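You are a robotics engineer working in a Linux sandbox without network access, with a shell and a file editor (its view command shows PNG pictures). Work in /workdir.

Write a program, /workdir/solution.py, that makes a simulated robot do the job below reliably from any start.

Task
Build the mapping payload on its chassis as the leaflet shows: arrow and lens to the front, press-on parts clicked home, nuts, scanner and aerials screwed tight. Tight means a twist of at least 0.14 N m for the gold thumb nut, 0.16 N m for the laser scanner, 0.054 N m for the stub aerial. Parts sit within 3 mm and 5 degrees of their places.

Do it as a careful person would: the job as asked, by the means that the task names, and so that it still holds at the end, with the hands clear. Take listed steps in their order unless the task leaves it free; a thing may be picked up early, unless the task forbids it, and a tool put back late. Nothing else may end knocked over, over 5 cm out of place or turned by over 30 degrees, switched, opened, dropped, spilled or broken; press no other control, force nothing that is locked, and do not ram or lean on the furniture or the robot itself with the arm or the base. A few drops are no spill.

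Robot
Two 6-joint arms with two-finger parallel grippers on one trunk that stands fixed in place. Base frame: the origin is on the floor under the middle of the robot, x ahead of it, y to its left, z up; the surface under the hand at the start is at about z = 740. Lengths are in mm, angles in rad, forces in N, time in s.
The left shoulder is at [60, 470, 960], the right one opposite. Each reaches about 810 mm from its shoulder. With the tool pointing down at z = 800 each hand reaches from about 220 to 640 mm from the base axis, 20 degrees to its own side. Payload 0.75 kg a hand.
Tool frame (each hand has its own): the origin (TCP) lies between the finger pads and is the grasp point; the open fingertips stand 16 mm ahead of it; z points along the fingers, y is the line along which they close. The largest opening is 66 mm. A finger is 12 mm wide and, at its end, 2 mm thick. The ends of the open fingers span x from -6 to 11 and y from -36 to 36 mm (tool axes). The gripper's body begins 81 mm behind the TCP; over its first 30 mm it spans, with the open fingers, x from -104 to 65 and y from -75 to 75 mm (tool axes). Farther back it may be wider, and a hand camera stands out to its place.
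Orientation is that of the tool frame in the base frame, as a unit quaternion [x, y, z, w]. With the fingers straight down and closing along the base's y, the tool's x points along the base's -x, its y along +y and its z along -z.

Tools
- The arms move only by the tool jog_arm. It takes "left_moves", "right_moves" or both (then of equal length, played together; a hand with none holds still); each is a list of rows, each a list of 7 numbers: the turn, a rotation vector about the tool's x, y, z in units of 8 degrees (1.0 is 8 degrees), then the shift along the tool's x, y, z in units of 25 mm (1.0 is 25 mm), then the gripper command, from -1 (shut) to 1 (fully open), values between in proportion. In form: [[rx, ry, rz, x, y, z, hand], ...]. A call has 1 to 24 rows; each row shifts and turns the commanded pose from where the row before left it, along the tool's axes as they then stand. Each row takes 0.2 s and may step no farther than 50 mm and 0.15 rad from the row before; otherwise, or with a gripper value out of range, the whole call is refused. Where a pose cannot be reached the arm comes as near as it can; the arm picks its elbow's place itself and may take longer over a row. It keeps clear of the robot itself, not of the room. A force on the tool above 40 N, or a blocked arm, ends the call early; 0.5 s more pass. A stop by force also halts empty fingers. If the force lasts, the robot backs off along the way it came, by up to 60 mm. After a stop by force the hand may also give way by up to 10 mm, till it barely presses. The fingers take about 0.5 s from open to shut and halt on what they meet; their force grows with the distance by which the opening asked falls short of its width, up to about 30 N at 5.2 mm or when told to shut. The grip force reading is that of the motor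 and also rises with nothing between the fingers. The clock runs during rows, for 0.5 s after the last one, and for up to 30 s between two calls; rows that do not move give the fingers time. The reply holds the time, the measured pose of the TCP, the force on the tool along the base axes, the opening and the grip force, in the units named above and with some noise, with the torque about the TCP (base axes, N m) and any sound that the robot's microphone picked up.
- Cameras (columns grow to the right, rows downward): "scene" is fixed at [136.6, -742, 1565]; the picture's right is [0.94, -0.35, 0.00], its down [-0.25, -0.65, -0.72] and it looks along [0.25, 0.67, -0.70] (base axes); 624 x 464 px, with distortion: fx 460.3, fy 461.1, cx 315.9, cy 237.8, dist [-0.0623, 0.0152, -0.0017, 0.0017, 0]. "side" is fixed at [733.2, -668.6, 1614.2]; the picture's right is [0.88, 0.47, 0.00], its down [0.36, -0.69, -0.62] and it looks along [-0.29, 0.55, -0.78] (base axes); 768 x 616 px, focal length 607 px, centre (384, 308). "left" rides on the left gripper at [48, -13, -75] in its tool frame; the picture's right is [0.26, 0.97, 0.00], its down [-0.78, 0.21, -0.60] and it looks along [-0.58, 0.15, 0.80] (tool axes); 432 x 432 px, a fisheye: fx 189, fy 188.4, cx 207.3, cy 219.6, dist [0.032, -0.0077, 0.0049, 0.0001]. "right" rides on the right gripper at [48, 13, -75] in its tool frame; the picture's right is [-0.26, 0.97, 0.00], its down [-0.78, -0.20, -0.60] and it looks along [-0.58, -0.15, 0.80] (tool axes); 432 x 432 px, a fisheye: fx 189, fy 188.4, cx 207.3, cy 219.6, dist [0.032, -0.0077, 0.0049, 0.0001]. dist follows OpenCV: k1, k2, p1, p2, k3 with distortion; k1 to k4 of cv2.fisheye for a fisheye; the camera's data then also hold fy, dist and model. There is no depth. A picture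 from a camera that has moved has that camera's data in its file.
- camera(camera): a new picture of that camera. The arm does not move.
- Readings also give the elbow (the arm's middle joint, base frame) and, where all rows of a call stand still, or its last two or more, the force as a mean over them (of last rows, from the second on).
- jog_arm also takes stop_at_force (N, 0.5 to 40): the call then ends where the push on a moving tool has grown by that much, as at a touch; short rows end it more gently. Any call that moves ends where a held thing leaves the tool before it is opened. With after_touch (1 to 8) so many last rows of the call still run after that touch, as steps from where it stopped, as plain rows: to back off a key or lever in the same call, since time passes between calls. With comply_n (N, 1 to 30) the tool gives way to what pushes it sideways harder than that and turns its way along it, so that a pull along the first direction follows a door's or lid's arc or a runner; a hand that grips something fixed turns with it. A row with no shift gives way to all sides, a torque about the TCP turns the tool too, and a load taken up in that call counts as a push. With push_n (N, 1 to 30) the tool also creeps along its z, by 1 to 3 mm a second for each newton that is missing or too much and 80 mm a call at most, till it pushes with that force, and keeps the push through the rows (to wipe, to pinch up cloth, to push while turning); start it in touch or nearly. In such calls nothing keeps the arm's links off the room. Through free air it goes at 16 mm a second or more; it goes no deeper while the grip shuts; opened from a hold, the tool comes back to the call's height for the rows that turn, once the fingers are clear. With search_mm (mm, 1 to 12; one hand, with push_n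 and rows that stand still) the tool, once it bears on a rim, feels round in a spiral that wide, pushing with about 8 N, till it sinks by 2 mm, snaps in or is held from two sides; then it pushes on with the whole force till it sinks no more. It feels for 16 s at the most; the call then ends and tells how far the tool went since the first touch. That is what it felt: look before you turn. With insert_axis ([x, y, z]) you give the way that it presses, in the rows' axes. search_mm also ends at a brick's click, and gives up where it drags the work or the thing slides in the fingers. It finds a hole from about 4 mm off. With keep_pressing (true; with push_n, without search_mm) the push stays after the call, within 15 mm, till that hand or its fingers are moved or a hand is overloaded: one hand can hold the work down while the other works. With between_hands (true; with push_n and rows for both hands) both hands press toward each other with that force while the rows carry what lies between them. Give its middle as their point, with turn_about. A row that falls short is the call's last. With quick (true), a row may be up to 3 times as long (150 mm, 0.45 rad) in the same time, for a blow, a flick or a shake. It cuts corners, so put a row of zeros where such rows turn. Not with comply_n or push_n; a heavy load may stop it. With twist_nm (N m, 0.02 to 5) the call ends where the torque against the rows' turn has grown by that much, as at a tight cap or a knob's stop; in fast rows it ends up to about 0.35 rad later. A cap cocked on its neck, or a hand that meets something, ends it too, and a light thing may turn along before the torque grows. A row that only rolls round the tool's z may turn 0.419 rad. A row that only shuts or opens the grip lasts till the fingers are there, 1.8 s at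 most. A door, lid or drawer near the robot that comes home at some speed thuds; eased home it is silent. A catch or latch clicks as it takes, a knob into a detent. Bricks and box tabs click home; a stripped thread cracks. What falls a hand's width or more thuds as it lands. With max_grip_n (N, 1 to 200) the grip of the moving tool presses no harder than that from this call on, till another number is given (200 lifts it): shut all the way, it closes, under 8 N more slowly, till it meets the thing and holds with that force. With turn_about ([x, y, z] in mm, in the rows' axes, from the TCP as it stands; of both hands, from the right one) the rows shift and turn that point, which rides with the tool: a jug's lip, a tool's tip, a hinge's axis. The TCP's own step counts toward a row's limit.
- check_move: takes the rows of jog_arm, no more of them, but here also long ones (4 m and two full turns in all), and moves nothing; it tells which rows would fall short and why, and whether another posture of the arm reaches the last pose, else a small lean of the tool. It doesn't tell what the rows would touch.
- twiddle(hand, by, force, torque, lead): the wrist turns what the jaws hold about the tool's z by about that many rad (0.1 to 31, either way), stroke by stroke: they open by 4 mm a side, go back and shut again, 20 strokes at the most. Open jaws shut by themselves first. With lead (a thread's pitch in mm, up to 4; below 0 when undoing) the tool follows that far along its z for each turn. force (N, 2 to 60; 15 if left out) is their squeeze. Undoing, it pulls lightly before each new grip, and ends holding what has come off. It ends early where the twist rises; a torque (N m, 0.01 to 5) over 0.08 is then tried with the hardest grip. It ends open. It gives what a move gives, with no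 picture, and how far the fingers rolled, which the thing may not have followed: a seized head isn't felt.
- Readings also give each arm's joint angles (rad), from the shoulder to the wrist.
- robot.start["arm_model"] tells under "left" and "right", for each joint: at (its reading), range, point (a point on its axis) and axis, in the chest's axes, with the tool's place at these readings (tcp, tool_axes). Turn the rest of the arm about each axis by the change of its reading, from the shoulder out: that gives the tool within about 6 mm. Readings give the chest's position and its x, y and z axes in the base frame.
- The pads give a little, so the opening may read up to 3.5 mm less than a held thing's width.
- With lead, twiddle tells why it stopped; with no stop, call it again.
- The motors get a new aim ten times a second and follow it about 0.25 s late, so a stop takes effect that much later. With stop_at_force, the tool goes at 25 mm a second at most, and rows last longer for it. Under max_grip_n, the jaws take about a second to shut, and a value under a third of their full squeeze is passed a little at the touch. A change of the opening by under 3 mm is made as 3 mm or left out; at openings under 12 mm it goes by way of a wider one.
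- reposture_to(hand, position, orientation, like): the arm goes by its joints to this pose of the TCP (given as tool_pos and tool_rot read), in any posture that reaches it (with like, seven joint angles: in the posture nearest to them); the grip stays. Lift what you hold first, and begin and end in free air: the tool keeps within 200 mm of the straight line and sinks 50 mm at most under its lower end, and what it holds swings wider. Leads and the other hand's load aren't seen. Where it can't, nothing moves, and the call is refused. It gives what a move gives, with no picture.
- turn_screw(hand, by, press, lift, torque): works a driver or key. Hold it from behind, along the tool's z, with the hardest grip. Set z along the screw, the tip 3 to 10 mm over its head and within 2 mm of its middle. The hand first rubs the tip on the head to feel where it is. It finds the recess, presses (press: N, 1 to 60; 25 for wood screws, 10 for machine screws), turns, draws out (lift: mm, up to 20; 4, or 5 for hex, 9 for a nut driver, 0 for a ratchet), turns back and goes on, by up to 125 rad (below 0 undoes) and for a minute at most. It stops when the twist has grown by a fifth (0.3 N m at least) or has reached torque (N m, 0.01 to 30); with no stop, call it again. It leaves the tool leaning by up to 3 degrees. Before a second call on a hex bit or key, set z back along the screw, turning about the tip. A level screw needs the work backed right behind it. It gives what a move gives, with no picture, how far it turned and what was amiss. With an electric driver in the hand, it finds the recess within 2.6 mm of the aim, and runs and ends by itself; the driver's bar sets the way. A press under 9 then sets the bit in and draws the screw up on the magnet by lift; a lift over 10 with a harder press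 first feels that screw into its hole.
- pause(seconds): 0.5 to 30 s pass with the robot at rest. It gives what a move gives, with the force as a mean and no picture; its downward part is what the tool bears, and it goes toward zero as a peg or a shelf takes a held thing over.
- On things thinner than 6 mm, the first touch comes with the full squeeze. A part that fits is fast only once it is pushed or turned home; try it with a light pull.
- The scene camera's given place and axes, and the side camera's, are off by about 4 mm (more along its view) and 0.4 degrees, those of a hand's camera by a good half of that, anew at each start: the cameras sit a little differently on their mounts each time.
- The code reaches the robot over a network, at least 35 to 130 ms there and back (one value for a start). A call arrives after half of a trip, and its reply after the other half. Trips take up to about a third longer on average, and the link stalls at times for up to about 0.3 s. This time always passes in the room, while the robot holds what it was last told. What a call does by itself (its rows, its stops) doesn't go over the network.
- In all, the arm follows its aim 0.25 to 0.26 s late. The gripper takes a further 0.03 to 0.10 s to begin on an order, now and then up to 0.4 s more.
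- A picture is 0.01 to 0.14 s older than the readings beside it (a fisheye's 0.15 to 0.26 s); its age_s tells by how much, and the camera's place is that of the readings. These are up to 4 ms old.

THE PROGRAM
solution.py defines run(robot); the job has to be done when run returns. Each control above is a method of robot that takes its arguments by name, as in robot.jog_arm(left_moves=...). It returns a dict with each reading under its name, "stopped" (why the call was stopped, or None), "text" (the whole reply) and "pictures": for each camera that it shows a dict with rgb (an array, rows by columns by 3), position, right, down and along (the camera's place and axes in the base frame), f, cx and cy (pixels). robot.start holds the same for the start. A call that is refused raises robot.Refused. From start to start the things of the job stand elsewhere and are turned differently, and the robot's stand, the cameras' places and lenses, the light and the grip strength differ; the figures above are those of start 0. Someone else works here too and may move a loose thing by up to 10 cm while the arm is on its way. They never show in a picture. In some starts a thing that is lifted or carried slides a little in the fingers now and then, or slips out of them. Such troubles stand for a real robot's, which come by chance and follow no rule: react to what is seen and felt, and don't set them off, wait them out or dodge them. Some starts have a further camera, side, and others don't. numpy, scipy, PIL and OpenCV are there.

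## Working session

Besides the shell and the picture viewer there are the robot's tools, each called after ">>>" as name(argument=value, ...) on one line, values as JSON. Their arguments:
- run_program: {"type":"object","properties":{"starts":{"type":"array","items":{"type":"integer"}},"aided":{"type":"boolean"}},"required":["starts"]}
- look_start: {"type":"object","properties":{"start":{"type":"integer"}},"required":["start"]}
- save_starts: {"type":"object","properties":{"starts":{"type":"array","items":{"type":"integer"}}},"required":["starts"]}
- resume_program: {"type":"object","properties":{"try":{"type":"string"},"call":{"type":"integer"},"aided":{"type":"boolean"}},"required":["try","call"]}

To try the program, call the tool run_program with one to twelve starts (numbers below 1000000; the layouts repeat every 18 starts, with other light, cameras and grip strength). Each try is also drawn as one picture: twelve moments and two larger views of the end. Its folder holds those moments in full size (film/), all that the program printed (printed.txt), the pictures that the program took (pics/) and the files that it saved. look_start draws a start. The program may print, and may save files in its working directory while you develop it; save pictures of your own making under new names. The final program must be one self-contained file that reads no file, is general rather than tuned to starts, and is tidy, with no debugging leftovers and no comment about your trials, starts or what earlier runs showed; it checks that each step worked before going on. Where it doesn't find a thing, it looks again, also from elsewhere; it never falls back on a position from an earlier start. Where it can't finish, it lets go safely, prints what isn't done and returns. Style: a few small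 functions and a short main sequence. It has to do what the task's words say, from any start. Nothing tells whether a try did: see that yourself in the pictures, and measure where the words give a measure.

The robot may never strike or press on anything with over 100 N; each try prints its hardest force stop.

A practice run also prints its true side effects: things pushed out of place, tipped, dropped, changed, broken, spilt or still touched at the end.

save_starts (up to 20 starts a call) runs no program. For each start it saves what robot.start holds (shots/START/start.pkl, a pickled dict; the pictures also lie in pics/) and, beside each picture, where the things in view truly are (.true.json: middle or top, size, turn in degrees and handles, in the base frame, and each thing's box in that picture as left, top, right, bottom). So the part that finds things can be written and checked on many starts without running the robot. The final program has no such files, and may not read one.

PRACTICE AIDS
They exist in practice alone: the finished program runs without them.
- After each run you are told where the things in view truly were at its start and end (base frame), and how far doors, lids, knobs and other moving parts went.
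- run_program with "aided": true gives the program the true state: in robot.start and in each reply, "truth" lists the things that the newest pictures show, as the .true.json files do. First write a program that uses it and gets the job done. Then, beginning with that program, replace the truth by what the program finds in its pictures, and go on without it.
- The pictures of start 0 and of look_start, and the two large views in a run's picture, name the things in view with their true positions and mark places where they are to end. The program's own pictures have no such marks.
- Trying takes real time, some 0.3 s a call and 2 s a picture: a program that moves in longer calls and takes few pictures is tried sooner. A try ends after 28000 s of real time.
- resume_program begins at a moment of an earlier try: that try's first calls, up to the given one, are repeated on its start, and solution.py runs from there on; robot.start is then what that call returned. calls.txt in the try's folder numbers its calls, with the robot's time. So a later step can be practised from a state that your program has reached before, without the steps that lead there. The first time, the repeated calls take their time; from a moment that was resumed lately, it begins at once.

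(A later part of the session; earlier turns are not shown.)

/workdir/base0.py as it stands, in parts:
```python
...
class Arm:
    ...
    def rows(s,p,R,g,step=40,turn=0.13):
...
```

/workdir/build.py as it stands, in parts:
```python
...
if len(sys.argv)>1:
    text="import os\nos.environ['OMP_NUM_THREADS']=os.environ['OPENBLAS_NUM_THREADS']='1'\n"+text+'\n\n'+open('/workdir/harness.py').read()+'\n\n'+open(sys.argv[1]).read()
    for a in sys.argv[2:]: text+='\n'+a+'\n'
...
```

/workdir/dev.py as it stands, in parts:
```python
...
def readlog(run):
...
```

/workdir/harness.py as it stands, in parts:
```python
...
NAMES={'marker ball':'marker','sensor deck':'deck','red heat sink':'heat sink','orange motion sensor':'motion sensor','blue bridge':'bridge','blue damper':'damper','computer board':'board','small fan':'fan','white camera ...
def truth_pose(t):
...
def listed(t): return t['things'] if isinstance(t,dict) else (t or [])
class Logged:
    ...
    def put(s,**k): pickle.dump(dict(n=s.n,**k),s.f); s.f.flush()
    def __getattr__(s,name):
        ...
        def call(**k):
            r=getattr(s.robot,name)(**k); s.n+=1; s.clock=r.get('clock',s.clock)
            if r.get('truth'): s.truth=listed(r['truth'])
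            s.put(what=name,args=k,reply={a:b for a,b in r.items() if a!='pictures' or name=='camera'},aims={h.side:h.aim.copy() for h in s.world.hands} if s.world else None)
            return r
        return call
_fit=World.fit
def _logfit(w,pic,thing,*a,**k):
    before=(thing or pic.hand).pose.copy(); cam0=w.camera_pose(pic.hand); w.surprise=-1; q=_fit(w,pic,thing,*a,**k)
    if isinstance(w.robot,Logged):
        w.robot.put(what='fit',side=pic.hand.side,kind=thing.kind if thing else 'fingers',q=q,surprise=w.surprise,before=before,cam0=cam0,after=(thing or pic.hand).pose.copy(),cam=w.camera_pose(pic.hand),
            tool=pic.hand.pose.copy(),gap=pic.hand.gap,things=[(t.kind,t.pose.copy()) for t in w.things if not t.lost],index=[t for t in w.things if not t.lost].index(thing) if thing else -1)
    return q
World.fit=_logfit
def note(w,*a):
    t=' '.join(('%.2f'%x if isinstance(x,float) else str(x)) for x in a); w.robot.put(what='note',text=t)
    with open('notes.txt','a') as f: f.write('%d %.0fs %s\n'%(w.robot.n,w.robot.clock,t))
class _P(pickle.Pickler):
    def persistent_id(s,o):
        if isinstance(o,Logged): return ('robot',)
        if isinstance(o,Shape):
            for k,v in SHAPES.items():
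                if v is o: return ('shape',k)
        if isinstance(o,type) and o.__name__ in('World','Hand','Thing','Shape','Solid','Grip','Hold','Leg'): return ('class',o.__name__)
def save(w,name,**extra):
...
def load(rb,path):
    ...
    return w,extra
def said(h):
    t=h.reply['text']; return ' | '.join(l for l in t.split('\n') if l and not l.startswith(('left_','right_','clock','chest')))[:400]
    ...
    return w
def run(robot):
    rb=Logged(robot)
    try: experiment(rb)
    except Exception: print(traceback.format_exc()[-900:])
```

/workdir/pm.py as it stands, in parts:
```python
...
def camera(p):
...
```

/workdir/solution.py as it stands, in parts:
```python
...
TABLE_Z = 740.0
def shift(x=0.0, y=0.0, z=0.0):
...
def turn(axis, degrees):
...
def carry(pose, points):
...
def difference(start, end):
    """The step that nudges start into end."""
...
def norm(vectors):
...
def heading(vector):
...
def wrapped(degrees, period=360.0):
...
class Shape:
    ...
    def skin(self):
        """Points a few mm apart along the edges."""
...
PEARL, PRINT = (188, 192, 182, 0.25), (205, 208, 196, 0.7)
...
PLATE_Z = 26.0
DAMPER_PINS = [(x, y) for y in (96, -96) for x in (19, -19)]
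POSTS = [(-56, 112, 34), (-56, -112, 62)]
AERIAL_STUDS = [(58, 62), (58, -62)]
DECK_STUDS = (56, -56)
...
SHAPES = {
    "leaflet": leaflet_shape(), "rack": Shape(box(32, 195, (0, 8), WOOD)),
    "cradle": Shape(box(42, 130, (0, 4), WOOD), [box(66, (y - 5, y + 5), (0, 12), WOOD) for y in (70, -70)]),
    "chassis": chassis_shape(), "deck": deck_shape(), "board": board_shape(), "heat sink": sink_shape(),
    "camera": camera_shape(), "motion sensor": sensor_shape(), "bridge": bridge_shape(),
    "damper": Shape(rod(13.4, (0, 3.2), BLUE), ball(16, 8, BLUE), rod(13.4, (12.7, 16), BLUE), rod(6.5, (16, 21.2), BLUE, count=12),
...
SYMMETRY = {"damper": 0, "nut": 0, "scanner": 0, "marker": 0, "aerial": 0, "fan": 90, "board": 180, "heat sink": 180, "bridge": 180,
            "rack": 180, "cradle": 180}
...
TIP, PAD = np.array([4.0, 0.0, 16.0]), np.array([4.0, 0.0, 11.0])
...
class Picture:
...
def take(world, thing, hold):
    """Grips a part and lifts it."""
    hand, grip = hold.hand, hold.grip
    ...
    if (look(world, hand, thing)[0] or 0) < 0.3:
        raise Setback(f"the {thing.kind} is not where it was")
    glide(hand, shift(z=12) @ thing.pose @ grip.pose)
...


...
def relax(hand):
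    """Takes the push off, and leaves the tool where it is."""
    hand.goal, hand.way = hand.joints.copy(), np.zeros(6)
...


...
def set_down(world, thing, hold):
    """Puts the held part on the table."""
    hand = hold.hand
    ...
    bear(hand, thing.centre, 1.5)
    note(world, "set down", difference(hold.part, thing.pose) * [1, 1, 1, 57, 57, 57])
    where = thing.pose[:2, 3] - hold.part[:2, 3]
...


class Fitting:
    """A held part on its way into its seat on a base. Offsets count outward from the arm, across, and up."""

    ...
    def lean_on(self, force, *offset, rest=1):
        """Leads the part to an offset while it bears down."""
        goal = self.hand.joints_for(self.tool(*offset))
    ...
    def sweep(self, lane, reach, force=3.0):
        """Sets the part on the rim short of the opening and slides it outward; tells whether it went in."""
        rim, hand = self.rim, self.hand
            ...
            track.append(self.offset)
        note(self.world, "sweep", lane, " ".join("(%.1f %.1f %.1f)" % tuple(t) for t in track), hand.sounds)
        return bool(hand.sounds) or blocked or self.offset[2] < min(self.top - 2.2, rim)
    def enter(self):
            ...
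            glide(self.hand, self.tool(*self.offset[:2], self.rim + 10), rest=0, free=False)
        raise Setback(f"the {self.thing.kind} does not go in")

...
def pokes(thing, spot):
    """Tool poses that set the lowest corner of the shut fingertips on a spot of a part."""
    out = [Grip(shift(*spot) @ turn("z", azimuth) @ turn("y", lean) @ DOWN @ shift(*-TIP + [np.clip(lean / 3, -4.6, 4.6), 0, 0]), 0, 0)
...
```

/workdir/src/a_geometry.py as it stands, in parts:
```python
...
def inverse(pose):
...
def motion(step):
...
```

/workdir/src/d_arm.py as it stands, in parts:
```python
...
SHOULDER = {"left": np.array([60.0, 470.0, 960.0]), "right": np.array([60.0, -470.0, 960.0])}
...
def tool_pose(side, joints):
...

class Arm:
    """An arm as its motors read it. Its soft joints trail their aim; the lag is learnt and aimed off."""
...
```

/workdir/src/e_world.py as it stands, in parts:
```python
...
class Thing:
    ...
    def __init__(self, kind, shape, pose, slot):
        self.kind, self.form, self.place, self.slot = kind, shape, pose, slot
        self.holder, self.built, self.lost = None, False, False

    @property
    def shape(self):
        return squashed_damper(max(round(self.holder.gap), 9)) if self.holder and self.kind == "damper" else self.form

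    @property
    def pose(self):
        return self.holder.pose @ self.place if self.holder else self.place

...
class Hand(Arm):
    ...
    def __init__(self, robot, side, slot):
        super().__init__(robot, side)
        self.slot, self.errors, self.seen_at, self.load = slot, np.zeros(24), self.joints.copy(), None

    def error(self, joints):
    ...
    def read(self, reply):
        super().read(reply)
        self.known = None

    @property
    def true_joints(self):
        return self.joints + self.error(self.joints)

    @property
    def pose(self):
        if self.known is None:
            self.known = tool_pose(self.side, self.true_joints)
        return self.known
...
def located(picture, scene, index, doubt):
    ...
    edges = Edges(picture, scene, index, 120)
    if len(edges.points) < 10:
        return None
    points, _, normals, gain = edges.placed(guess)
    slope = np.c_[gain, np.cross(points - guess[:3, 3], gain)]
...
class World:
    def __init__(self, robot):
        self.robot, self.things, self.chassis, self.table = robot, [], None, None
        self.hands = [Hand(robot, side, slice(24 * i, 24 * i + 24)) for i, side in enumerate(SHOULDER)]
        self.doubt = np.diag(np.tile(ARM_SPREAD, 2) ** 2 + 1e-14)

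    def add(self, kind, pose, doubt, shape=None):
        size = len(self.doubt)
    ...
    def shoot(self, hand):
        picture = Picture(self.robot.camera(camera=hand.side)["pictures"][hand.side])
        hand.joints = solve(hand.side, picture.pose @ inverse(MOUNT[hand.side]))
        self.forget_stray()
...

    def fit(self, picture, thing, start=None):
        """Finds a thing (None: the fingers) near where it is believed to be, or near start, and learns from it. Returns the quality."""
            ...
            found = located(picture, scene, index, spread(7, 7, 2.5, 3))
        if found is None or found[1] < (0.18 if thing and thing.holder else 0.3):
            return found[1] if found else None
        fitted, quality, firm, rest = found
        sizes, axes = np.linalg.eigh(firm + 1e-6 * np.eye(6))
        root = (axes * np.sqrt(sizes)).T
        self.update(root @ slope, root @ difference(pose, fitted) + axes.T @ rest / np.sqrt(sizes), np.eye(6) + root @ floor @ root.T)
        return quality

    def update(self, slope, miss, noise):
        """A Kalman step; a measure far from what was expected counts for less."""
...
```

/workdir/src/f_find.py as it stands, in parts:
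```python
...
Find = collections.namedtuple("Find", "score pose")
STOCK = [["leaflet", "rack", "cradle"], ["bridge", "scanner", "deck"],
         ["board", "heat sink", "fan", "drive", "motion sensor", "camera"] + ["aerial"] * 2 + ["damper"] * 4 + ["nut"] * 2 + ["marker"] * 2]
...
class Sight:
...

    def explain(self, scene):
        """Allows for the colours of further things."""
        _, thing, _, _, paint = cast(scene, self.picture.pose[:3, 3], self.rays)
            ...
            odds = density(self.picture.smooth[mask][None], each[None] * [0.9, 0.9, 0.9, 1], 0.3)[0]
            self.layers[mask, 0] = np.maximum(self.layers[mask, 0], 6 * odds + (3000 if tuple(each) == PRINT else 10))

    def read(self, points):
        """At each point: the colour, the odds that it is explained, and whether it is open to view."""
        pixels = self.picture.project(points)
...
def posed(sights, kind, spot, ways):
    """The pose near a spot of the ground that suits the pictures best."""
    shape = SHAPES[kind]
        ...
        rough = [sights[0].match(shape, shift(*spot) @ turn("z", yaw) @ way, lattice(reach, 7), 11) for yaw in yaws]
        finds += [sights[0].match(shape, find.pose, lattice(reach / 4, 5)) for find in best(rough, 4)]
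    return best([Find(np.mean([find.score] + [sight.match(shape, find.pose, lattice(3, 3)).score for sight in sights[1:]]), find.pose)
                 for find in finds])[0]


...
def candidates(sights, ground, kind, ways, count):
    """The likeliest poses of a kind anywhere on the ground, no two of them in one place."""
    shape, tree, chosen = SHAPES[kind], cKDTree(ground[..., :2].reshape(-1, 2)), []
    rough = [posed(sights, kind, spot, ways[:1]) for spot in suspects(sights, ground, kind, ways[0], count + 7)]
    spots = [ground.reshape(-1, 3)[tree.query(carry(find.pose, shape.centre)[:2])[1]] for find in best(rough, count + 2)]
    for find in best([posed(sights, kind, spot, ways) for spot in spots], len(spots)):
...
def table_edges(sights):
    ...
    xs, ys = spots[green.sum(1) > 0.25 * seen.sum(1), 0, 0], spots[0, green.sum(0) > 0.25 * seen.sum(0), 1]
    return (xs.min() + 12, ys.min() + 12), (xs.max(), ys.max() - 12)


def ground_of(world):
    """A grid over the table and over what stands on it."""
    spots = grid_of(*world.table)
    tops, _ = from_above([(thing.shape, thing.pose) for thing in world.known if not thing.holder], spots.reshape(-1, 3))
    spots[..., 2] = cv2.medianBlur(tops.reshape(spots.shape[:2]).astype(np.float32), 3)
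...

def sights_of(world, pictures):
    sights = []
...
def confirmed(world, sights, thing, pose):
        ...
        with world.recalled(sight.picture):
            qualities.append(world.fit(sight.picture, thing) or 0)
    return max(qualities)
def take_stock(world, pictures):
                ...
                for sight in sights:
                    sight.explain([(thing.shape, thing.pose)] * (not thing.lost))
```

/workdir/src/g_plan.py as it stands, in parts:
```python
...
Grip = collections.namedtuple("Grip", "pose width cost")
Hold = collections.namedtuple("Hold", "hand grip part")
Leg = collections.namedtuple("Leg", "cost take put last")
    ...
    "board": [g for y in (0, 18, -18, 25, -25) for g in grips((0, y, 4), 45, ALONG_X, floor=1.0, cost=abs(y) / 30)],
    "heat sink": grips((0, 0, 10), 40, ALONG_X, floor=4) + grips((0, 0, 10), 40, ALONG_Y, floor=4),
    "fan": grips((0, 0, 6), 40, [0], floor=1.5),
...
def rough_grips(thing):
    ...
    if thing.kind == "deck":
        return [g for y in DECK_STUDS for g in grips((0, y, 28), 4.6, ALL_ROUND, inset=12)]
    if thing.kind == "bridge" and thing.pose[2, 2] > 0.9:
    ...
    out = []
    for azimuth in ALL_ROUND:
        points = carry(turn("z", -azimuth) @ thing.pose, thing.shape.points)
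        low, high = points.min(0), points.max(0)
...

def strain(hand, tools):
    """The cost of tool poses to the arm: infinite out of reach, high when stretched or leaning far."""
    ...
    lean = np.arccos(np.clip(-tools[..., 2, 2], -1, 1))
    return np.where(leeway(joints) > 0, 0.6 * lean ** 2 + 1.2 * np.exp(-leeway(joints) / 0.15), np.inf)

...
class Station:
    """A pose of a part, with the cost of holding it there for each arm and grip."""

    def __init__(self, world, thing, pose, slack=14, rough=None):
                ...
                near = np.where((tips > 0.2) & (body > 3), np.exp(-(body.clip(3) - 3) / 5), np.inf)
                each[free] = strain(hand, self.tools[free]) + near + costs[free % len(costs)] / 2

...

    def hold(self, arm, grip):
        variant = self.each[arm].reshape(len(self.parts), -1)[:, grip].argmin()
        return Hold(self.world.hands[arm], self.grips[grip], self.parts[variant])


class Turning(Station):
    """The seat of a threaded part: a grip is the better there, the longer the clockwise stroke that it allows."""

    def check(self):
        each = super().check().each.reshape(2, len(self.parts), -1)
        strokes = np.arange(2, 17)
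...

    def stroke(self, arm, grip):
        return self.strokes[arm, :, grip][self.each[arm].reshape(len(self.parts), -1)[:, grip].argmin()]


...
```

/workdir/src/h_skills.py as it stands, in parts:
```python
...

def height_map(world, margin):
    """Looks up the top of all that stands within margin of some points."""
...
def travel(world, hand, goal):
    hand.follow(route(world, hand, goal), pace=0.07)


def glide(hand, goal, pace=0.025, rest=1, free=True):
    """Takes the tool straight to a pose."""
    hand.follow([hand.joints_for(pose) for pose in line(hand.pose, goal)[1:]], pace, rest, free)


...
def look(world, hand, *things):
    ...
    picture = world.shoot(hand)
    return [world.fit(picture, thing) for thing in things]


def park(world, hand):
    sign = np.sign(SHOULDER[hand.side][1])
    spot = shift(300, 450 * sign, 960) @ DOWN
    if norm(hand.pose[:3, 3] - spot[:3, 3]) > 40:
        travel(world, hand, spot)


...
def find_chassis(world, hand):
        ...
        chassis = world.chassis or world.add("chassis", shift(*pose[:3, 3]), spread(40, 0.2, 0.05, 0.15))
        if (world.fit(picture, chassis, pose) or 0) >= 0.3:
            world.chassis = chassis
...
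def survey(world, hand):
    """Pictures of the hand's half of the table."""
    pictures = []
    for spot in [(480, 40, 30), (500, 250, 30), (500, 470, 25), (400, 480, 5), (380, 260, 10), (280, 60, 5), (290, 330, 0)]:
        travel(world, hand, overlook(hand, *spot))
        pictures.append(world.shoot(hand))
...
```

```bash
cd /workdir && grep "stroke\|SCREW\| look" runs/025_start6/notes.txt | cut -c1-215 | head -16; grep "stroke\|SCREW\| look" runs/024_start6/notes.txt | cut -c1-215 | sed -n '1,7p;20,28p'; cat > t11.py <<'E'
from dev import *
for run in ['026_start0','026_start3','026_start7','027_start11','025_start6']:
    log=[r for r in readlog(run) if r['what']=='jog_arm']
    for side in ('left','right'):
        sign=1 if side=='right' else -1; D=[]; prev=None
        for r in log:
            if side+'_moves' not in r['args']: continue
            q=np.delete(r['reply'][side+'_joint angles'],2)*[sign,1,1,sign,1,sign]; rows=np.array(r['args'][side+'_moves']); aim=r['aims'][side]
            if len(rows)>=6 and len(rows)<24 and not np.abs(rows[-1,:6]).max()>1e-9 and tool_pose(side,q)[2,3]>800 and prev is not None and not r['reply']['stopped'] and r['n']<640:
                T=tool_pose(side,aim); 
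                for row in rows[::-1][:4]: T=T@inverse(motion(np.r_[row[3:6]*25,row[:3]*np.radians(8)]))
                d=aim-solve(side,T); D.append(np.r_[q-aim,d,weight_torques(side,q)])
            prev=q
        if len(D)<12: continue
        D=np.array(D); out=[]
        for j in (1,2,4):
            m=np.abs(D[:,6+j])>.01; y=D[m,j]*1e3; w=np.sign(D[m,6+j]); t=D[m,12+j]
            A=np.c_[w*0+1,-w,t,-w*t]; c=np.linalg.lstsq(A,y,rcond=None)[0]; c0=np.linalg.lstsq(A[:,:2],y,rcond=None)[0]
            out.append('j%d n%d %s rms %.1f (const %.1f) t %.1f..%.1f'%(j,m.sum(),c.round(1),(y-A@c).std(),(y-A[:,:2]@c0).std(),t.min(),t.max()))
        print(run,side,' | '.join(out))
E
python3 t11.py
```

```text
669 1045s SCREW sweep 240 offset [-0.11 -0.08  5.65]
671 1052s stroke 0 [-0.2  -0.64 -0.29 -0.44  0.07  0.34] lag [ 4.31 -5.57  0.87 -2.93  3.08 -2.14] T [ 0.28 -0.01  0.05] F [-12.8 -13.4  -2.4] 17.70 [] 
673 1059s stroke 0 [ 0.3  -0.4  -0.85 -0.24  0.18  0.49] lag [ 2.77  5.1  -5.91  1.04  4.74 -6.31] T [ 0.06 -0.25  0.05] F [-6.7 -5.9  0.2] 17.70 [] 
678 1074s   look 0.43 0.52 [0.05 0.04 4.75] TRUE [455.0, -56.0, 843.0] yaw 143.0 tilt 0
681 1083s stroke 1 [ 0.   -1.06 -3.49 -0.55  0.46  0.17] lag [ 2.28 12.25 -3.39  0.63  6.63 -1.72] T [ 0.21 -0.05  0.01] F [ -8.6 -10.1  -0.2] 17.30 [] 
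683 1090s stroke 1 [-0.41  1.4  -4.78 -0.4   0.14  0.7 ] lag [ 6.67 23.8  -9.45 -1.95  2.09 -5.9 ] T [-0.2   0.1   0.08] F [11.8 12.1  1.7] 17.30 [] 
688 1105s   look 0.41 0.52 [-0.05  0.05  4.56] TRUE [455.0, -56.0, 842.0] yaw -81.0 tilt 0
691 1113s stroke 2 [-0.17 -1.39 -3.04 -0.83  0.59  0.55] lag [  2.75  15.72 -11.48  -1.17  16.15  -7.94] T [-0.08  0.29  0.04] F [-3.5 -4.3  0.3] 17.30 [] 
693 1121s stroke 2 [-0.36  1.17 -3.17 -0.33  0.48  0.74] lag [  4.59  25.88 -18.75   3.    12.69  -9.12] T [-0.28  0.24  0.07] F [ 9.4 10.3  3.1] 17.30 [] 
698 1136s   look 0.39 0.53 [-0.12  0.05  4.29] TRUE [455.0, -55.0, 842.0] yaw 53.0 tilt 0
701 1144s stroke 3 [-0.6  -3.42 -4.03 -1.18  1.02  0.16] lag [  0.41  17.5  -11.41   0.12  23.91  -3.94] T [-0.12  0.47  0.08] F [-7.4 -9.8  0. ] 17.30 [] 
703 1152s stroke 3 [-0.63  2.33 -3.77 -0.26  0.35  0.34] lag [  6.57  26.97 -18.9    2.4    9.04  -0.11] T [-0.25  0.22  0.09] F [5.2 6.3 0.1] 17.30 [] 
708 1166s   look 0.39 0.52 [-0.16  0.08  3.74] TRUE [455.0, -55.0, 841.0] yaw -172.0 tilt 0
711 1175s stroke 4 [-0.31 -3.46 -3.2  -1.44  1.26  0.11] lag [ -0.02  25.79 -30.08   0.17  40.49  -3.98] T [-0.21  0.4   0.07] F [-3.9 -5.5  3.2] 17.30 [] 
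713 1182s stroke 4 [-0.18  2.26 -3.11 -0.41  0.54  0.31] lag [  5.7   33.44 -33.54   3.01  21.44  -0.16] T [-0.11  0.28  0.04] F [4.2 6.9 1.7] 17.30 [] 
718 1197s   look 0.41 0.52 [-0.18  0.1   3.19] TRUE [455.0, -55.0, 841.0] yaw -34.0 tilt 0
70 143s SCREW sweep 135 offset [-1.14 -0.94  4.87]
71 147s stroke 0 [-0.77  0.09 -0.31  0.25  0.15 -0.22] lag [-0.4   5.4  13.9   5.93 -7.65 -0.42] T [0.14 0.19 0.01] F [-3.  -2.5  3.6] 11.90 [] 
72 150s stroke 0 [-0.76  1.16 -0.59  0.53  0.09 -0.15] lag [  1.95  -9.37  22.68   1.62 -12.05   2.29] T [ 0.24 -0.09  0.07] F [-11.8 -13.7   5.7] 11.90 [] 
76 159s   look 0.60 0.57 [-0.3   0.03  3.34] TRUE [513.0, -62.0, 812.0] yaw -76.0 tilt 0
78 165s stroke 1 [-0.55  0.57 -1.55  0.33  0.05 -0.38] lag [  0.37  17.37  16.63   3.82 -10.64   4.44] T [0.39 0.03 0.  ] F [-3.8 -4.2 -1. ] 12.20 [] 
79 168s stroke 1 [-0.22  0.64 -2.05  0.51  0.16 -0.17] lag [  0.45   3.16  23.49   4.97 -12.8    1.37] T [ 0.36 -0.2   0.09] F [-13.9 -14.5   0. ] 12.20 [] 
83 177s   look 0.61 0.58 [-0.54 -0.08  3.74] TRUE [513.0, -62.0, 812.0] yaw 149.0 tilt 0
113 254s stroke 6 [ 0.61  1.36 -2.12  0.34  0.06 -0.25] lag [-0.35 23.39  6.98  5.62 -7.12  0.28] T [ 0.4  -0.05 -0.01] F [-4.7 -4.9 -1.7] 11.90 [] 
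114 258s stroke 6 [ 0.62  1.16 -2.42  0.56  0.22  0.04] lag [-0.5   9.23 12.36  6.75 -9.61 -4.78] T [ 0.18 -0.06  0.05] F [-11.7 -13.6   2.2] 11.90 [] 
118 267s   look 0.61 0.58 [-0.91 -0.35  2.98] TRUE [513.0, -62.0, 810.0] yaw -168.0 tilt 0
120 272s stroke 7 [ 0.74  1.74 -1.75  0.63 -0.02  0.01] lag [ -1.56  21.26  10.84  11.52 -13.77  -7.79] T [ 0.21 -0.09 -0.04] F [-3.6 -2.5 -0.6] 11.90 [] 
121 276s stroke 7 [ 1.42  0.86 -2.11  0.46  0.11  0.17] lag [-1.08 10.54  9.27  4.44 -8.68 -7.84] T [ 0.28 -0.12  0.22] F [-13.7 -15.9   1.1] 12.20 [] 
125 285s   look 0.61 0.59 [-0.95 -0.39  2.76] TRUE [513.0, -62.0, 810.0] yaw 60.0 tilt 0
127 290s stroke 8 [ 0.14  1.33 -2.66  0.05 -0.07  0.56] lag [  0.24  23.5    8.45   5.18  -7.62 -13.83] T [ 0.16 -0.02  0.16] F [-5.4 -6.1 -0.2] 11.90 [] 
128 294s stroke 8 [ 0.4   1.25 -2.96  0.25  0.26  0.3 ] lag [ 0.8  13.84  5.53  4.11 -4.24 -9.89] T [ 0.27 -0.16  0.22] F [-12.7 -15.6   0.1] 12.20 [] 
132 303s   look 0.61 0.58 [-0.99 -0.4   2.71] TRUE [513.0, -62.0, 810.0] yaw 60.0 tilt 0
026_start0 left j1 n9 [-0.8  3.9  3.1  2. ] rms 1.7 (const 7.5) t 2.7..8.7 | j2 n10 [ -68.2 -112.1   18.6   30.1] rms 3.3 (const 4.2) t 3.8..4.1 | j4 n8 [ 0.5  1.4 12.7  1.4] rms 3.1 (const 3.3) t 0.1..0.4
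026_start0 right j1 n9 [0.6 5.9 3.  1.6] rms 1.1 (const 5.8) t 2.8..8.7 | j2 n11 [-33.7 -16.6  10.    5.4] rms 1.9 (const 2.3) t 3.7..4.2 | j4 n9 [-0.5 -1.   6.3 16.9] rms 1.1 (const 2.2) t 0.1..0.4
026_start3 left j1 n10 [ 2.6 10.7  2.7  1.2] rms 1.6 (const 6.8) t 2.8..9.4 | j2 n11 [ -7.   65.5   3.8 -14.9] rms 3.3 (const 3.7) t 3.8..4.2 | j4 n8 [-2.   3.6  6.4 -7.2] rms 3.6 (const 3.6) t 0.1..0.4
026_start3 right j1 n11 [4.2 5.5 2.6 1.6] rms 3.9 (const 6.6) t 2.7..9.7 | j2 n13 [32.  39.7 -6.1 -8.4] rms 3.4 (const 3.7) t 3.7..4.2 | j4 n11 [ -4.1   5.4  23.  -12.5] rms 3.3 (const 3.9) t 0.1..0.4
026_start7 left j1 n8 [-2.1  8.3  3.6  1.4] rms 2.9 (const 7.0) t 2.8..8.8 | j2 n10 [201.  220.2 -48.8 -54.1] rms 3.2 (const 4.8) t 3.6..4.2 | j4 n8 [ -3.9   4.4  25.1 -18.9] rms 4.8 (const 5.0) t 0.0..0.4
026_start7 right j1 n9 [-2.9 11.5  3.8  1.1] rms 3.1 (const 7.8) t 2.7..8.7 | j2 n11 [ 51.8 108.  -11.4 -25.4] rms 2.7 (const 3.6) t 3.7..4.1 | j4 n9 [-1.6  0.9 15.4  1. ] rms 2.7 (const 3.0) t 0.1..0.3
027_start11 left j1 n10 [-1.4  7.   3.4  1.6] rms 2.1 (const 9.5) t 3.3..9.9 | j2 n9 [ 58.1  22.2 -13.2  -3.9] rms 3.2 (const 3.8) t 3.8..4.3 | j4 n7 [-8.3 -4.9 33.  25.1] rms 2.1 (const 3.4) t 0.0..0.4
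```

```bash
cd /workdir && cat > t11.py <<'E'
from dev import *
D=[]; G=[]
for run in sorted(glob.glob('runs/026_*')+glob.glob('runs/027_*')):
    log=[r for r in readlog(run) if r['what']=='jog_arm']
    for side in ('left','right'):
        sign=1 if side=='right' else -1
        for r in log:
            if side+'_moves' not in r['args']: continue
            q=np.delete(r['reply'][side+'_joint angles'],2)*[sign,1,1,sign,1,sign]; rows=np.array(r['args'][side+'_moves']); aim=r['aims'][side]
            if len(rows)>=6 and len(rows)<24 and not np.abs(rows[-1,:6]).max()>1e-9 and not r['reply']['stopped']:
                T=tool_pose(side,aim); 
                for row in rows[::-1][:4]: T=T@inverse(motion(np.r_[row[3:6]*25,row[:3]*np.radians(8)]))
                d=aim-solve(side,T); D.append(np.r_[q-aim,d,weight_torques(side,q)]); G.append(run+side)
D=np.array(D); G=np.array(G)
for j in range(6):
    m=(np.abs(D[:,6+j])>.008)&(np.abs(D[:,j])<.07); y=D[m,j]*1e3; w=np.sign(D[m,6+j]); t=D[m,12+j]/STIFFNESS[j]*1e3
    A=np.c_[w*0+1,-w,t,-w*np.abs(t)]; c=np.linalg.lstsq(A,y,rcond=1e-4)[0]; e=y-A@c
    f=np.array([-(e*w)[G[m]==g].mean() for g in set(G[m])]); mm=np.array([e[G[m]==g].mean() for g in set(G[m])])
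    print(j,m.sum(),c.round(2),'rms %.1f'%e.std(),'t %.1f..%.1f'%(t.min(),t.max()),'per arm: mid sd %.1f fric sd %.1f'%(mm.std(),f.std()))
E
python3 t11.py
```

```text
0 304 [-0.08  3.01  0.    0.  ] rms 2.6 t 0.0..0.0 per arm: mid sd 1.4 fric sd 1.1
1 271 [2.69 9.14 0.45 0.2 ] rms 3.5 t 16.5..61.8 per arm: mid sd 1.6 fric sd 1.4
2 312 [19.63 22.44 -1.13 -1.35] rms 4.2 t 10.1..12.6 per arm: mid sd 1.9 fric sd 1.6
3 217 [-0.37  2.5   0.58 -0.11] rms 3.4 t -6.6..8.9 per arm: mid sd 1.5 fric sd 1.3
4 252 [-1.45  3.66  1.44 -0.53] rms 4.0 t -0.3..4.0 per arm: mid sd 2.2 fric sd 1.9
5 339 [ 0.73  2.67 -0.25  0.33] rms 4.7 t -2.7..2.1 per arm: mid sd 2.6 fric sd 2.6
```

```bash
cd /workdir && python3 - <<'E'
from dev import *
import collections
c=collections.Counter(); st=collections.Counter()
for run in glob.glob('runs/02[0-5]*'):
    try: log=readlog(run)
    except Exception: continue
    for r in log:
        if 'reply' in r:
            if r['reply'].get('heard'): c[r['what'],r['reply']['heard']]+=1
            if r['reply'].get('stopped'): st[r['reply']['stopped'][:230]]+=1
print(c); print(*st.items(),sep='\n')
log=readlog('025_start6'); print([k for k in [r for r in log if r['what']=='camera'][3]['reply']]); print([k for k in [r for r in log if r['what']=='jog_arm'][1]['reply']])
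print([t for t in log[-5:] if 'reply' in t][-1]['reply']['truth'])
E
```

```text
Counter({('jog_arm', 'snap'): 18, ('jog_arm', 'pop'): 3})
('stopped in row 11 (left hand): the force on the tool passed its limit at 40 N (the readings are from after the stop); the commanded pose is now the measured one', 1)
('stopped in row 9 (left hand): the force on the tool passed its limit at 40 N (the readings are from after the stop); the commanded pose is now the measured one', 1)
('stopped in row 6 (left hand): the force on the tool passed its limit at 40 N (the readings are from after the stop); the commanded pose is now the measured one', 3)
('stopped in row 7 (left hand): the force on the tool passed its limit at 40 N (the readings are from after the stop); the commanded pose is now the measured one', 1)
('stopped in row 8 (left hand): the force on the tool passed its limit at 40 N (the readings are from after the stop); the commanded pose is now the measured one', 1)
('stopped in row 5 (left hand): the force on the tool passed its limit at 44 N (the readings are from after the stop); the commanded pose is now the measured one', 1)
('stopped in row 4 (right hand): the force on the tool passed its limit at 43 N (the readings are from after the stop); the commanded pose is now the measured one', 1)
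('stopped in row 4 (left hand): the force on the tool passed its limit at 43 N (the readings are from after the stop); the commanded pose is now the measured one', 1)
('stopped in row 4 (left hand): the force on the tool passed its limit at 40 N (the readings are from after the stop); the commanded pose is now the measured one', 1)
('stopped in row 4 (right hand): the force on the tool passed its limit at 42 N (the readings are from after the stop); the commanded pose is now the measured one', 1)
('stopped in row 2 (right hand): the force on the tool passed its limit at 40 N (the readings are from after the stop); the commanded pose is now the measured one', 1)
('stopped in row 22 (right hand): the force on the tool passed its limit at 40 N (the readings are from after the stop); the commanded pose is now the measured one', 1)
('stopped in row 8 (right hand): the force on the tool passed its limit at 40 N (the readings are from after the stop); the commanded pose is now the measured one', 1)
('stopped in row 9 (right hand): the force on the tool passed its limit at 40 N (the readings are from after the stop); the commanded pose is now the measured one', 1)
('stopped in row 24 (right hand): the force on the tool passed its limit at 40 N (the readings are from after the stop); the commanded pose is now the measured one', 1)
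('stopped in row 6 (right hand): the force on the tool passed its limit at 40 N (the readings are from after the stop); the commanded pose is now the measured one', 1)
('stopped in row 8 (right hand): the force on the tool passed its limit at 44 N (the readings are from after the stop); the commanded pose is now the measured one', 1)
('stopped in row 3 (left hand): the force on the tool passed its limit at 40 N (the readings are from after the stop); the commanded pose is now the measured one', 1)
['stopped', 'text', 'taken', 'truth', 'pictures']
['stopped', 'text', 'clock', 'left_tool_pos', 'left_tool_rot', 'left_force', 'left_ft_torque', 'left_finger_gap', 'left_finger_force', 'left_joint angles', 'left_elbow', 'right_tool_pos', 'right_tool_rot', 'right_force', 'right_ft_torque', 'right_finger_gap', 'right_finger_force', 'right_joint angles', 'right_elbow', "left joints allow a turn about the tool's z of", 'chest position', 'chest axes', 'truth']
[{'name': 'sensor deck', 'centre': [455.0, 1.0, 814.0], 'size': [212.0, 58.0, 63.0], 'yaw': -90.0, 'tilt': 0, 'foot_top_z': [782.0, 845.0]}, {'name': 'red heat sink', 'centre': [455.0, 0.0, 805.0], 'size': [62.0, 46.0, 18.0], 'yaw': 90.0, 'tilt': 0, 'foot_top_z': [796.0, 814.0]}, {'name': 'orange motion sensor', 'centre': [454.0, 80.0, 796.0], 'size': [20.0, 22.0, 20.0], 'yaw': -90.0, 'tilt': 0, 'foot_top_z': [786.0, 806.0]}, {'name': 'blue bridge', 'centre': [455.0, 0.0, 813.0], 'size': [132.0, 48.0, 54.0], 'yaw': 90.0, 'tilt': 0, 'foot_top_z': [786.0, 840.0]}, {'name': 'blue damper', 'centre': [436.0, 96.0, 777.0], 'size': [16.0, 16.0, 22.0], 'yaw': 52.0, 'tilt': 0, 'foot_top_z': [766.0, 788.0]}, {'name': 'blue damper', 'centre': [436.0, -96.0, 777.0], 'size': [16.0, 16.0, 22.0], 'yaw': 150.0, 'tilt': 0, 'foot_top_z': [766.0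, 788.0]}, {'name': 'blue damper', 'centre': [474.0, 96.0, 777.0], 'size': [16.0, 16.0, 22.0], 'yaw': 104.0, 'tilt': 0, 'foot_top_z': [766.0, 788.0]}, {'name': 'blue damper', 'centre': [474.0, -96.0, 777.0], 'size': [16.0, 16.0, 22.0], 'yaw': 139.0, 'tilt': 0, 'foot_top_z': [766.0, 788.0]}, {'name': 'computer board', 'centre': [455.0, 0.0, 795.0], 'size': [70.0, 45.0, 17.0], 'yaw': 90.0, 'tilt': 0, 'foot_top_z': [786.0, 803.0]}, {'name': 'small fan', 'centre': [455.0, 0.0, 816.0], 'size': [40.0, 40.0, 12.0], 'yaw': 0.0, 'tilt': 0, 'foot_top_z': [810.0, 822.0]}, {'name': 'white camera', 'centre': [447.0, -77.0, 801.0], 'size': [22.0, 40.0, 30.0], 'yaw': -90.0, 'tilt': 0, 'foot_top_z': [786.0, 816.0]}, {'name': 'gold thumb nut', 'centre': [455.0, -55.0, 839.0], 'size': [20.0, 20.0, 13.0], 'yaw': -33.0, 'tilt': 0, 'foot_top_z': [832.0, 845.0]}, {'name': 'gold thumb nut', 'centre': [324.0, -261.0, 746.0], 'size': [20.0, 20.0, 13.0], 'yaw': -121.0, 'tilt': 0, 'foot_top_z': [740.0, 753.0]}, {'name': 'laser scanner', 'centre': [317.0, -329.0, 766.0], 'size': [56.0, 56.0, 52.0], 'yaw': -58.0, 'tilt': 0, 'foot_top_z': [740.0, 792.0]}, {'name': 'red data drive', 'centre': [238.0, -430.0, 746.0], 'size': [34.0, 12.0, 44.0], 'yaw': -52.0, 'tilt': 90, 'foot_top_z': [740.0, 752.0]}, {'name': 'stub aerial', 'centre': [472.0, -301.0, 787.0], 'size': [14.0, 14.0, 78.0], 'yaw': -90.0, 'tilt': 0, 'foot_top_z': [748.0, 826.0]}]
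```

```bash
cd /workdir && python3 - <<'E'
p='src/d_arm.py'; s=open(p).read()
s=s[:s.index("class Arm:")]+'''def eased(count):
    """Fractions of a way, step by step, that gather speed at first and lose it at the end."""
    speeds = np.minimum(np.sin(np.pi * (np.arange(count) + 0.5) / count) * max(1, count / 10), 1)
    return np.cumsum(speeds) / speeds.sum()


class Setback(Exception):
    """A step did not go as meant; the part has to be found and tried anew."""


class Arm:
    """An arm as its motors read it. Its soft joints trail their aim; the lag is learnt and aimed off."""

    def __init__(self, robot, side):
        self.robot, self.side, self.clicks, self.opening = robot, side, 0, 66.0
        self.signs = np.array([1, 1, 1, 1, 1, 1] if side == "right" else [-1, 1, 1, -1, 1, -1])
        self.read(robot.start)
        self.lag = np.c_[[0, 2, 0, 0, 0, 0], [2.8, 9, 6.5, 5, 4, 6]] / 1000
        self.lag_doubt = np.tile(np.diag([0.003, 0.002]) ** 2, (6, 1, 1))
        self.anchor()

    def read(self, reply):
        steps = np.delete(reply[f"{self.side}_joint angles"], 2) * self.signs
        tool = tool_pose(self.side, steps)
        slope = jacobian(self.side, steps, tool[:3, 3])[:3]
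        miss = np.array(reply[f"{self.side}_tool_pos"]) - tool[:3, 3]
        self.joints = steps + slope.T @ np.linalg.solve(slope @ slope.T + 150 ** 2 * np.eye(3), miss)
        self.gap, self.stopped = reply[f"{self.side}_finger_gap"], reply.get("stopped")
        self.force = np.array(reply.get(f"{self.side}_mean force", reply[f"{self.side}_force"]))
        self.torque = np.array(reply[f"{self.side}_ft_torque"])
        self.listen(reply)

    def listen(self, reply):
        """Counts the parts that snap home, less those that pop out."""
        heard = str(reply.get("heard"))
        self.clicks += heard.count("snap") - heard.count("pop")

    def anchor(self):
        """Tells the arm outright to stay where it is; the rows only ever change its aim by steps."""
        self.goal, self.way = self.joints.copy(), np.zeros(6)
        self.aim = self.aimed(self.joints, self.way)
        pose = tool_pose(self.side, self.aim)
        with contextlib.suppress(self.robot.Refused):
            self.read(self.robot.reposture_to(
                hand=self.side, position=pose[:3, 3].tolist(), orientation=Rotation.from_matrix(pose[:3, :3]).as_quat().tolist(),
                like=np.insert(self.aim * self.signs, 2, 0).tolist()))

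    def send(self, aims, **options):
        """Aims the joints at each of aims in turn, a row each or more where the step is long."""
        rows, pose = [], tool_pose(self.side, self.aim)
        for aim in aims:
            whole = difference(pose, tool_pose(self.side, aim))
            count = int(max(norm(whole[:3]) / 45, norm(whole[3:]) / 0.142, np.abs(aim - self.aim).max() / 0.2)) + 1
            for joints in np.linspace(self.aim, aim, count + 1)[1:]:
                onward = tool_pose(self.side, joints)
                step = difference(np.eye(4), inverse(pose) @ onward)
                step /= max(1, norm(step[:3]) / 49.9, norm(step[3:]) / 0.1499)
                rows.append([*(step[3:] / np.radians(8)).tolist(), *(step[:3] / 25).tolist(), float(self.opening / 33 - 1)])
                pose = pose @ motion(step)
            self.aim = np.array(aim)
        for first in range(0, len(rows), 24):
            self.read(self.robot.jog_arm(**{f"{self.side}_moves": rows[first:first + 24]}, **options))
            if self.stopped:
                self.aim, self.goal = self.joints.copy(), self.joints.copy()
                break

    def sag(self, joints, way):
        """The part of the lag that grows with the weight on each joint."""
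        give = weight_torques(self.side, joints) / STIFFNESS
        return 0.47 * give - way * np.abs(give) * [0, 0.2, 0, 0, 0, 0]

    def aimed(self, joints, way):
        """The aim that brings the joints to rest there, each coming the given way."""
        return joints - self.sag(joints, way) - self.lag[:, 0] + self.lag[:, 1] * way

    def lead(self, points, rest=0, push=None):
        """Leads the joints through points, a row each. Without a push, which bends them, the way must be free."""
        start, aims = self.joints, []
        for before, point in zip([start, *points], points):
            self.way = np.where(np.abs(point - before) > 1e-4, np.sign(point - before), self.way)
            aims.append(self.aimed(point, self.way) + (0 if push is None else push))
        self.goal = points[-1]
        self.send(aims + aims[-1:] * rest)
        if push is None and (self.stopped or np.abs(self.aim - self.joints).max() > 0.1):
            raise Setback(f"the {self.side} arm was held up")
        if push is None:
            self.learn(start)

    def follow(self, path, pace, rest=1, push=None):
        """Leads the joints along a path, easing in and out."""
        path = np.array([self.joints, *path])
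        lengths = np.r_[0, np.cumsum(np.abs(np.diff(path, axis=0) * [1.5, 1.5, 1.2, 0.7, 0.8, 0.6]).max(1) + 1e-9)]
        marks = lengths[-1] * eased(int(lengths[-1] / pace) + 2)
        self.lead(np.stack([np.interp(marks, lengths, column) for column in path.T], 1), rest, push)

    def learn(self, start):
        """Updates each joint's middle lag and its friction from where it came to rest."""
        misses = self.joints - self.aim - self.sag(self.joints, self.way)
        for j, way in enumerate(self.way):
            doubt, slope = self.lag_doubt[j], np.array([1, -way])
            doubt += np.diag([0.004, 0.0015]) ** 2 * min(1.5 * np.abs(self.joints - start).max() + 0.04, 1.0)
            if abs(self.joints[j] - start[j]) > 0.001:
                gain = doubt @ slope / (slope @ doubt @ slope + 0.002 ** 2)
                self.lag[j] += gain * np.clip(misses[j] - self.lag[j] @ slope, -0.015, 0.015)
                doubt -= np.outer(gain, slope @ doubt)

    def grip(self, opening, **options):
        self.opening = float(np.clip(opening, 0, 66))
        self.send([self.aim] * 2, **options)
'''
open(p,'w').write(s)

p='src/e_world.py'; s=open(p).read()
s=s.replace("self.holder, self.built, self.lost = None, False, False","self.holder, self.built, self.lost, self.setbacks = None, False, False, 0")
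s=s.replace('''        super().__init__(robot, side)
        self.slot, self.errors, self.seen_at, self.load = slot, np.zeros(24), self.joints.copy(), None
''','''        self.slot, self.errors, self.load = slot, np.zeros(24), None
        super().__init__(robot, side)
        self.seen_at = self.joints.copy()
''')
s=s.replace('''        super().read(reply)
        self.known = None
''','''        super().read(reply)
        self.known = None

    def send(self, aims, **options):
        gap = self.gap
        super().send(aims, **options)
        if self.load and self.gap < min(1.5, gap / 2):
            thing = self.load
            thing.place, thing.holder, thing.lost, self.load = thing.pose, None, True, None
            raise Setback(f"the {thing.kind} slipped out of the fingers")
''')
s=s.replace('''        picture = Picture(self.robot.camera(camera=hand.side)["pictures"][hand.side])
''','''        reply = self.robot.camera(camera=hand.side)
        picture = Picture(reply["pictures"][hand.side])
        hand.listen(reply)
''')
s=s.replace('''    @property
    def known(self):
''','''    @property
    def clicks(self):
        return sum(hand.clicks for hand in self.hands)

    @property
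    def known(self):
''')
s=s.replace('''    def fit(self, picture, thing, start=None):''','''    def fit(self, picture, thing, start=None, learn=True):''')
s=s.replace('''        if found is None or found[1] < (0.18 if thing and thing.holder else 0.3):
            return found[1] if found else None
        fitted, quality, firm, rest = found
''','''        fitted, quality, firm, rest = found
        if not learn or quality < (0.18 if thing and thing.holder else 0.3):
            return quality
''')
s=s.replace('''    if len(edges.points) < 10:
        return None
''','''    if len(edges.points) < 10:
        return guess, 0.0, None, None
''')
s=s.replace('''    def update(self, slope''','''    def fit_load(self, picture, thing):
        """Fits a held part, far from its last place in the fingers if it suits the picture better there."""
        self.loosen(thing, 0.8, 2)
        kept, near = self.doubt.copy(), self.fit(picture, thing, learn=False)
        self.loosen(thing, 4, 12)
        far = self.fit(picture, thing, learn=False)
        note(self, "load", near, far)
        if far < near + 0.06:
            self.doubt = kept
        return self.fit(picture, thing)

    def update(self, slope''')
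open(p,'w').write(s)

p='src/f_find.py'; s=open(p).read()
s=s.replace("return (xs.min() + 12, ys.min() + 12), (xs.max(), ys.max() - 12)","return (xs.min() + 4, ys.min() + 28), (xs.max(), ys.max() - 28)")
s=s.replace("qualities.append(world.fit(sight.picture, thing) or 0)","qualities.append(world.fit(sight.picture, thing))")
s=s.replace('''STOCK = [["leaflet", "rack", "cradle"], ["bridge", "scanner", "deck"],''','''STOCK = [["leaflet", "rack", "bridge", "scanner", "deck", "cradle"],''')
s=s.replace('''            self.layers[mask, 0] = np.maximum(self.layers[mask, 0], 6 * odds + (3000 if tuple(each) == PRINT else 10))
''','''            self.layers[mask, 0] = np.maximum(self.layers[mask, 0], 6 * odds + (3000 if tuple(each) == PRINT else 10))
        if hiding:
            self.layers[self.enlarged(thing >= 0), 1] = 0
''').replace('''    def explain(self, scene):
        """Allows for the colours of further things."""''','''    def explain(self, scene, hiding=False):
        """Allows for the colours of further things, and for what they may be hiding."""''')
s=s.replace("sight.explain([(thing.shape, thing.pose)] * (not thing.lost))","sight.explain([(thing.shape, thing.pose)] * (not thing.lost), hiding=kind == \"deck\")")
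s=s.replace('''        finds += [sights[0].match(shape, find.pose, lattice(reach / 4, 5)) for find in best(rough, 4)]
    return best([Find(np.mean([find.score] + [sight.match(shape, find.pose, lattice(3, 3)).score for sight in sights[1:]]), find.pose)
                 for find in finds])[0]
''','''        for find in best(rough, 4):
            score, pose = sights[0].match(shape, find.pose, lattice(reach / 4, 5))
            score = np.mean([score] + [sight.match(shape, pose, lattice(3, 3)).score for sight in sights[1:]])
            finds.append(Find(score - 0.1 * abs(score) * (way[2, :3] @ ways[0][2, :3] < 0.8), pose))
    return best(finds)[0]
''').replace('"""The pose near a spot of the ground that suits the pictures best."""','"""The pose near a spot of the ground that suits the pictures best; the first way to rest is the likeliest."""')
s=s.replace('''    shape, tree, chosen = SHAPES[kind], cKDTree(ground[..., :2].reshape(-1, 2)), []''','''    shape, chosen = SHAPES[kind], []''')
s=s.replace('''    spots = [ground.reshape(-1, 3)[tree.query(carry(find.pose, shape.centre)[:2])[1]] for find in best(rough, count + 2)]''','''    spots = [under(ground, carry(find.pose, shape.centre)) for find in best(rough, count + 2)]''')
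s=s.replace('''def sights_of(''','''def under(ground, point):
    """The spot of the ground under a point."""
    spots = ground.reshape(-1, 3)
    return np.r_[point[:2], spots[norm(spots[:, :2] - point[:2]).argmin(), 2]]


def sights_of(''')
s=s.replace('''def ground_of(world):
    """A grid over the table and over what stands on it."""
    spots = grid_of(*world.table)
''','''def ground_of(world, near=(0, 0), reach=np.inf):
    """A grid over the table and over what stands on it."""
    spots = grid_of(*np.clip([np.subtract(near[:2], reach), np.add(near[:2], reach)], *np.add(world.table, [[-8], [8]])))
''').replace("*np.add(world.table, [[-8], [8]])","*world.table")
open(p,'w').write(s)

p='src/g_plan.py'; s=open(p).read()
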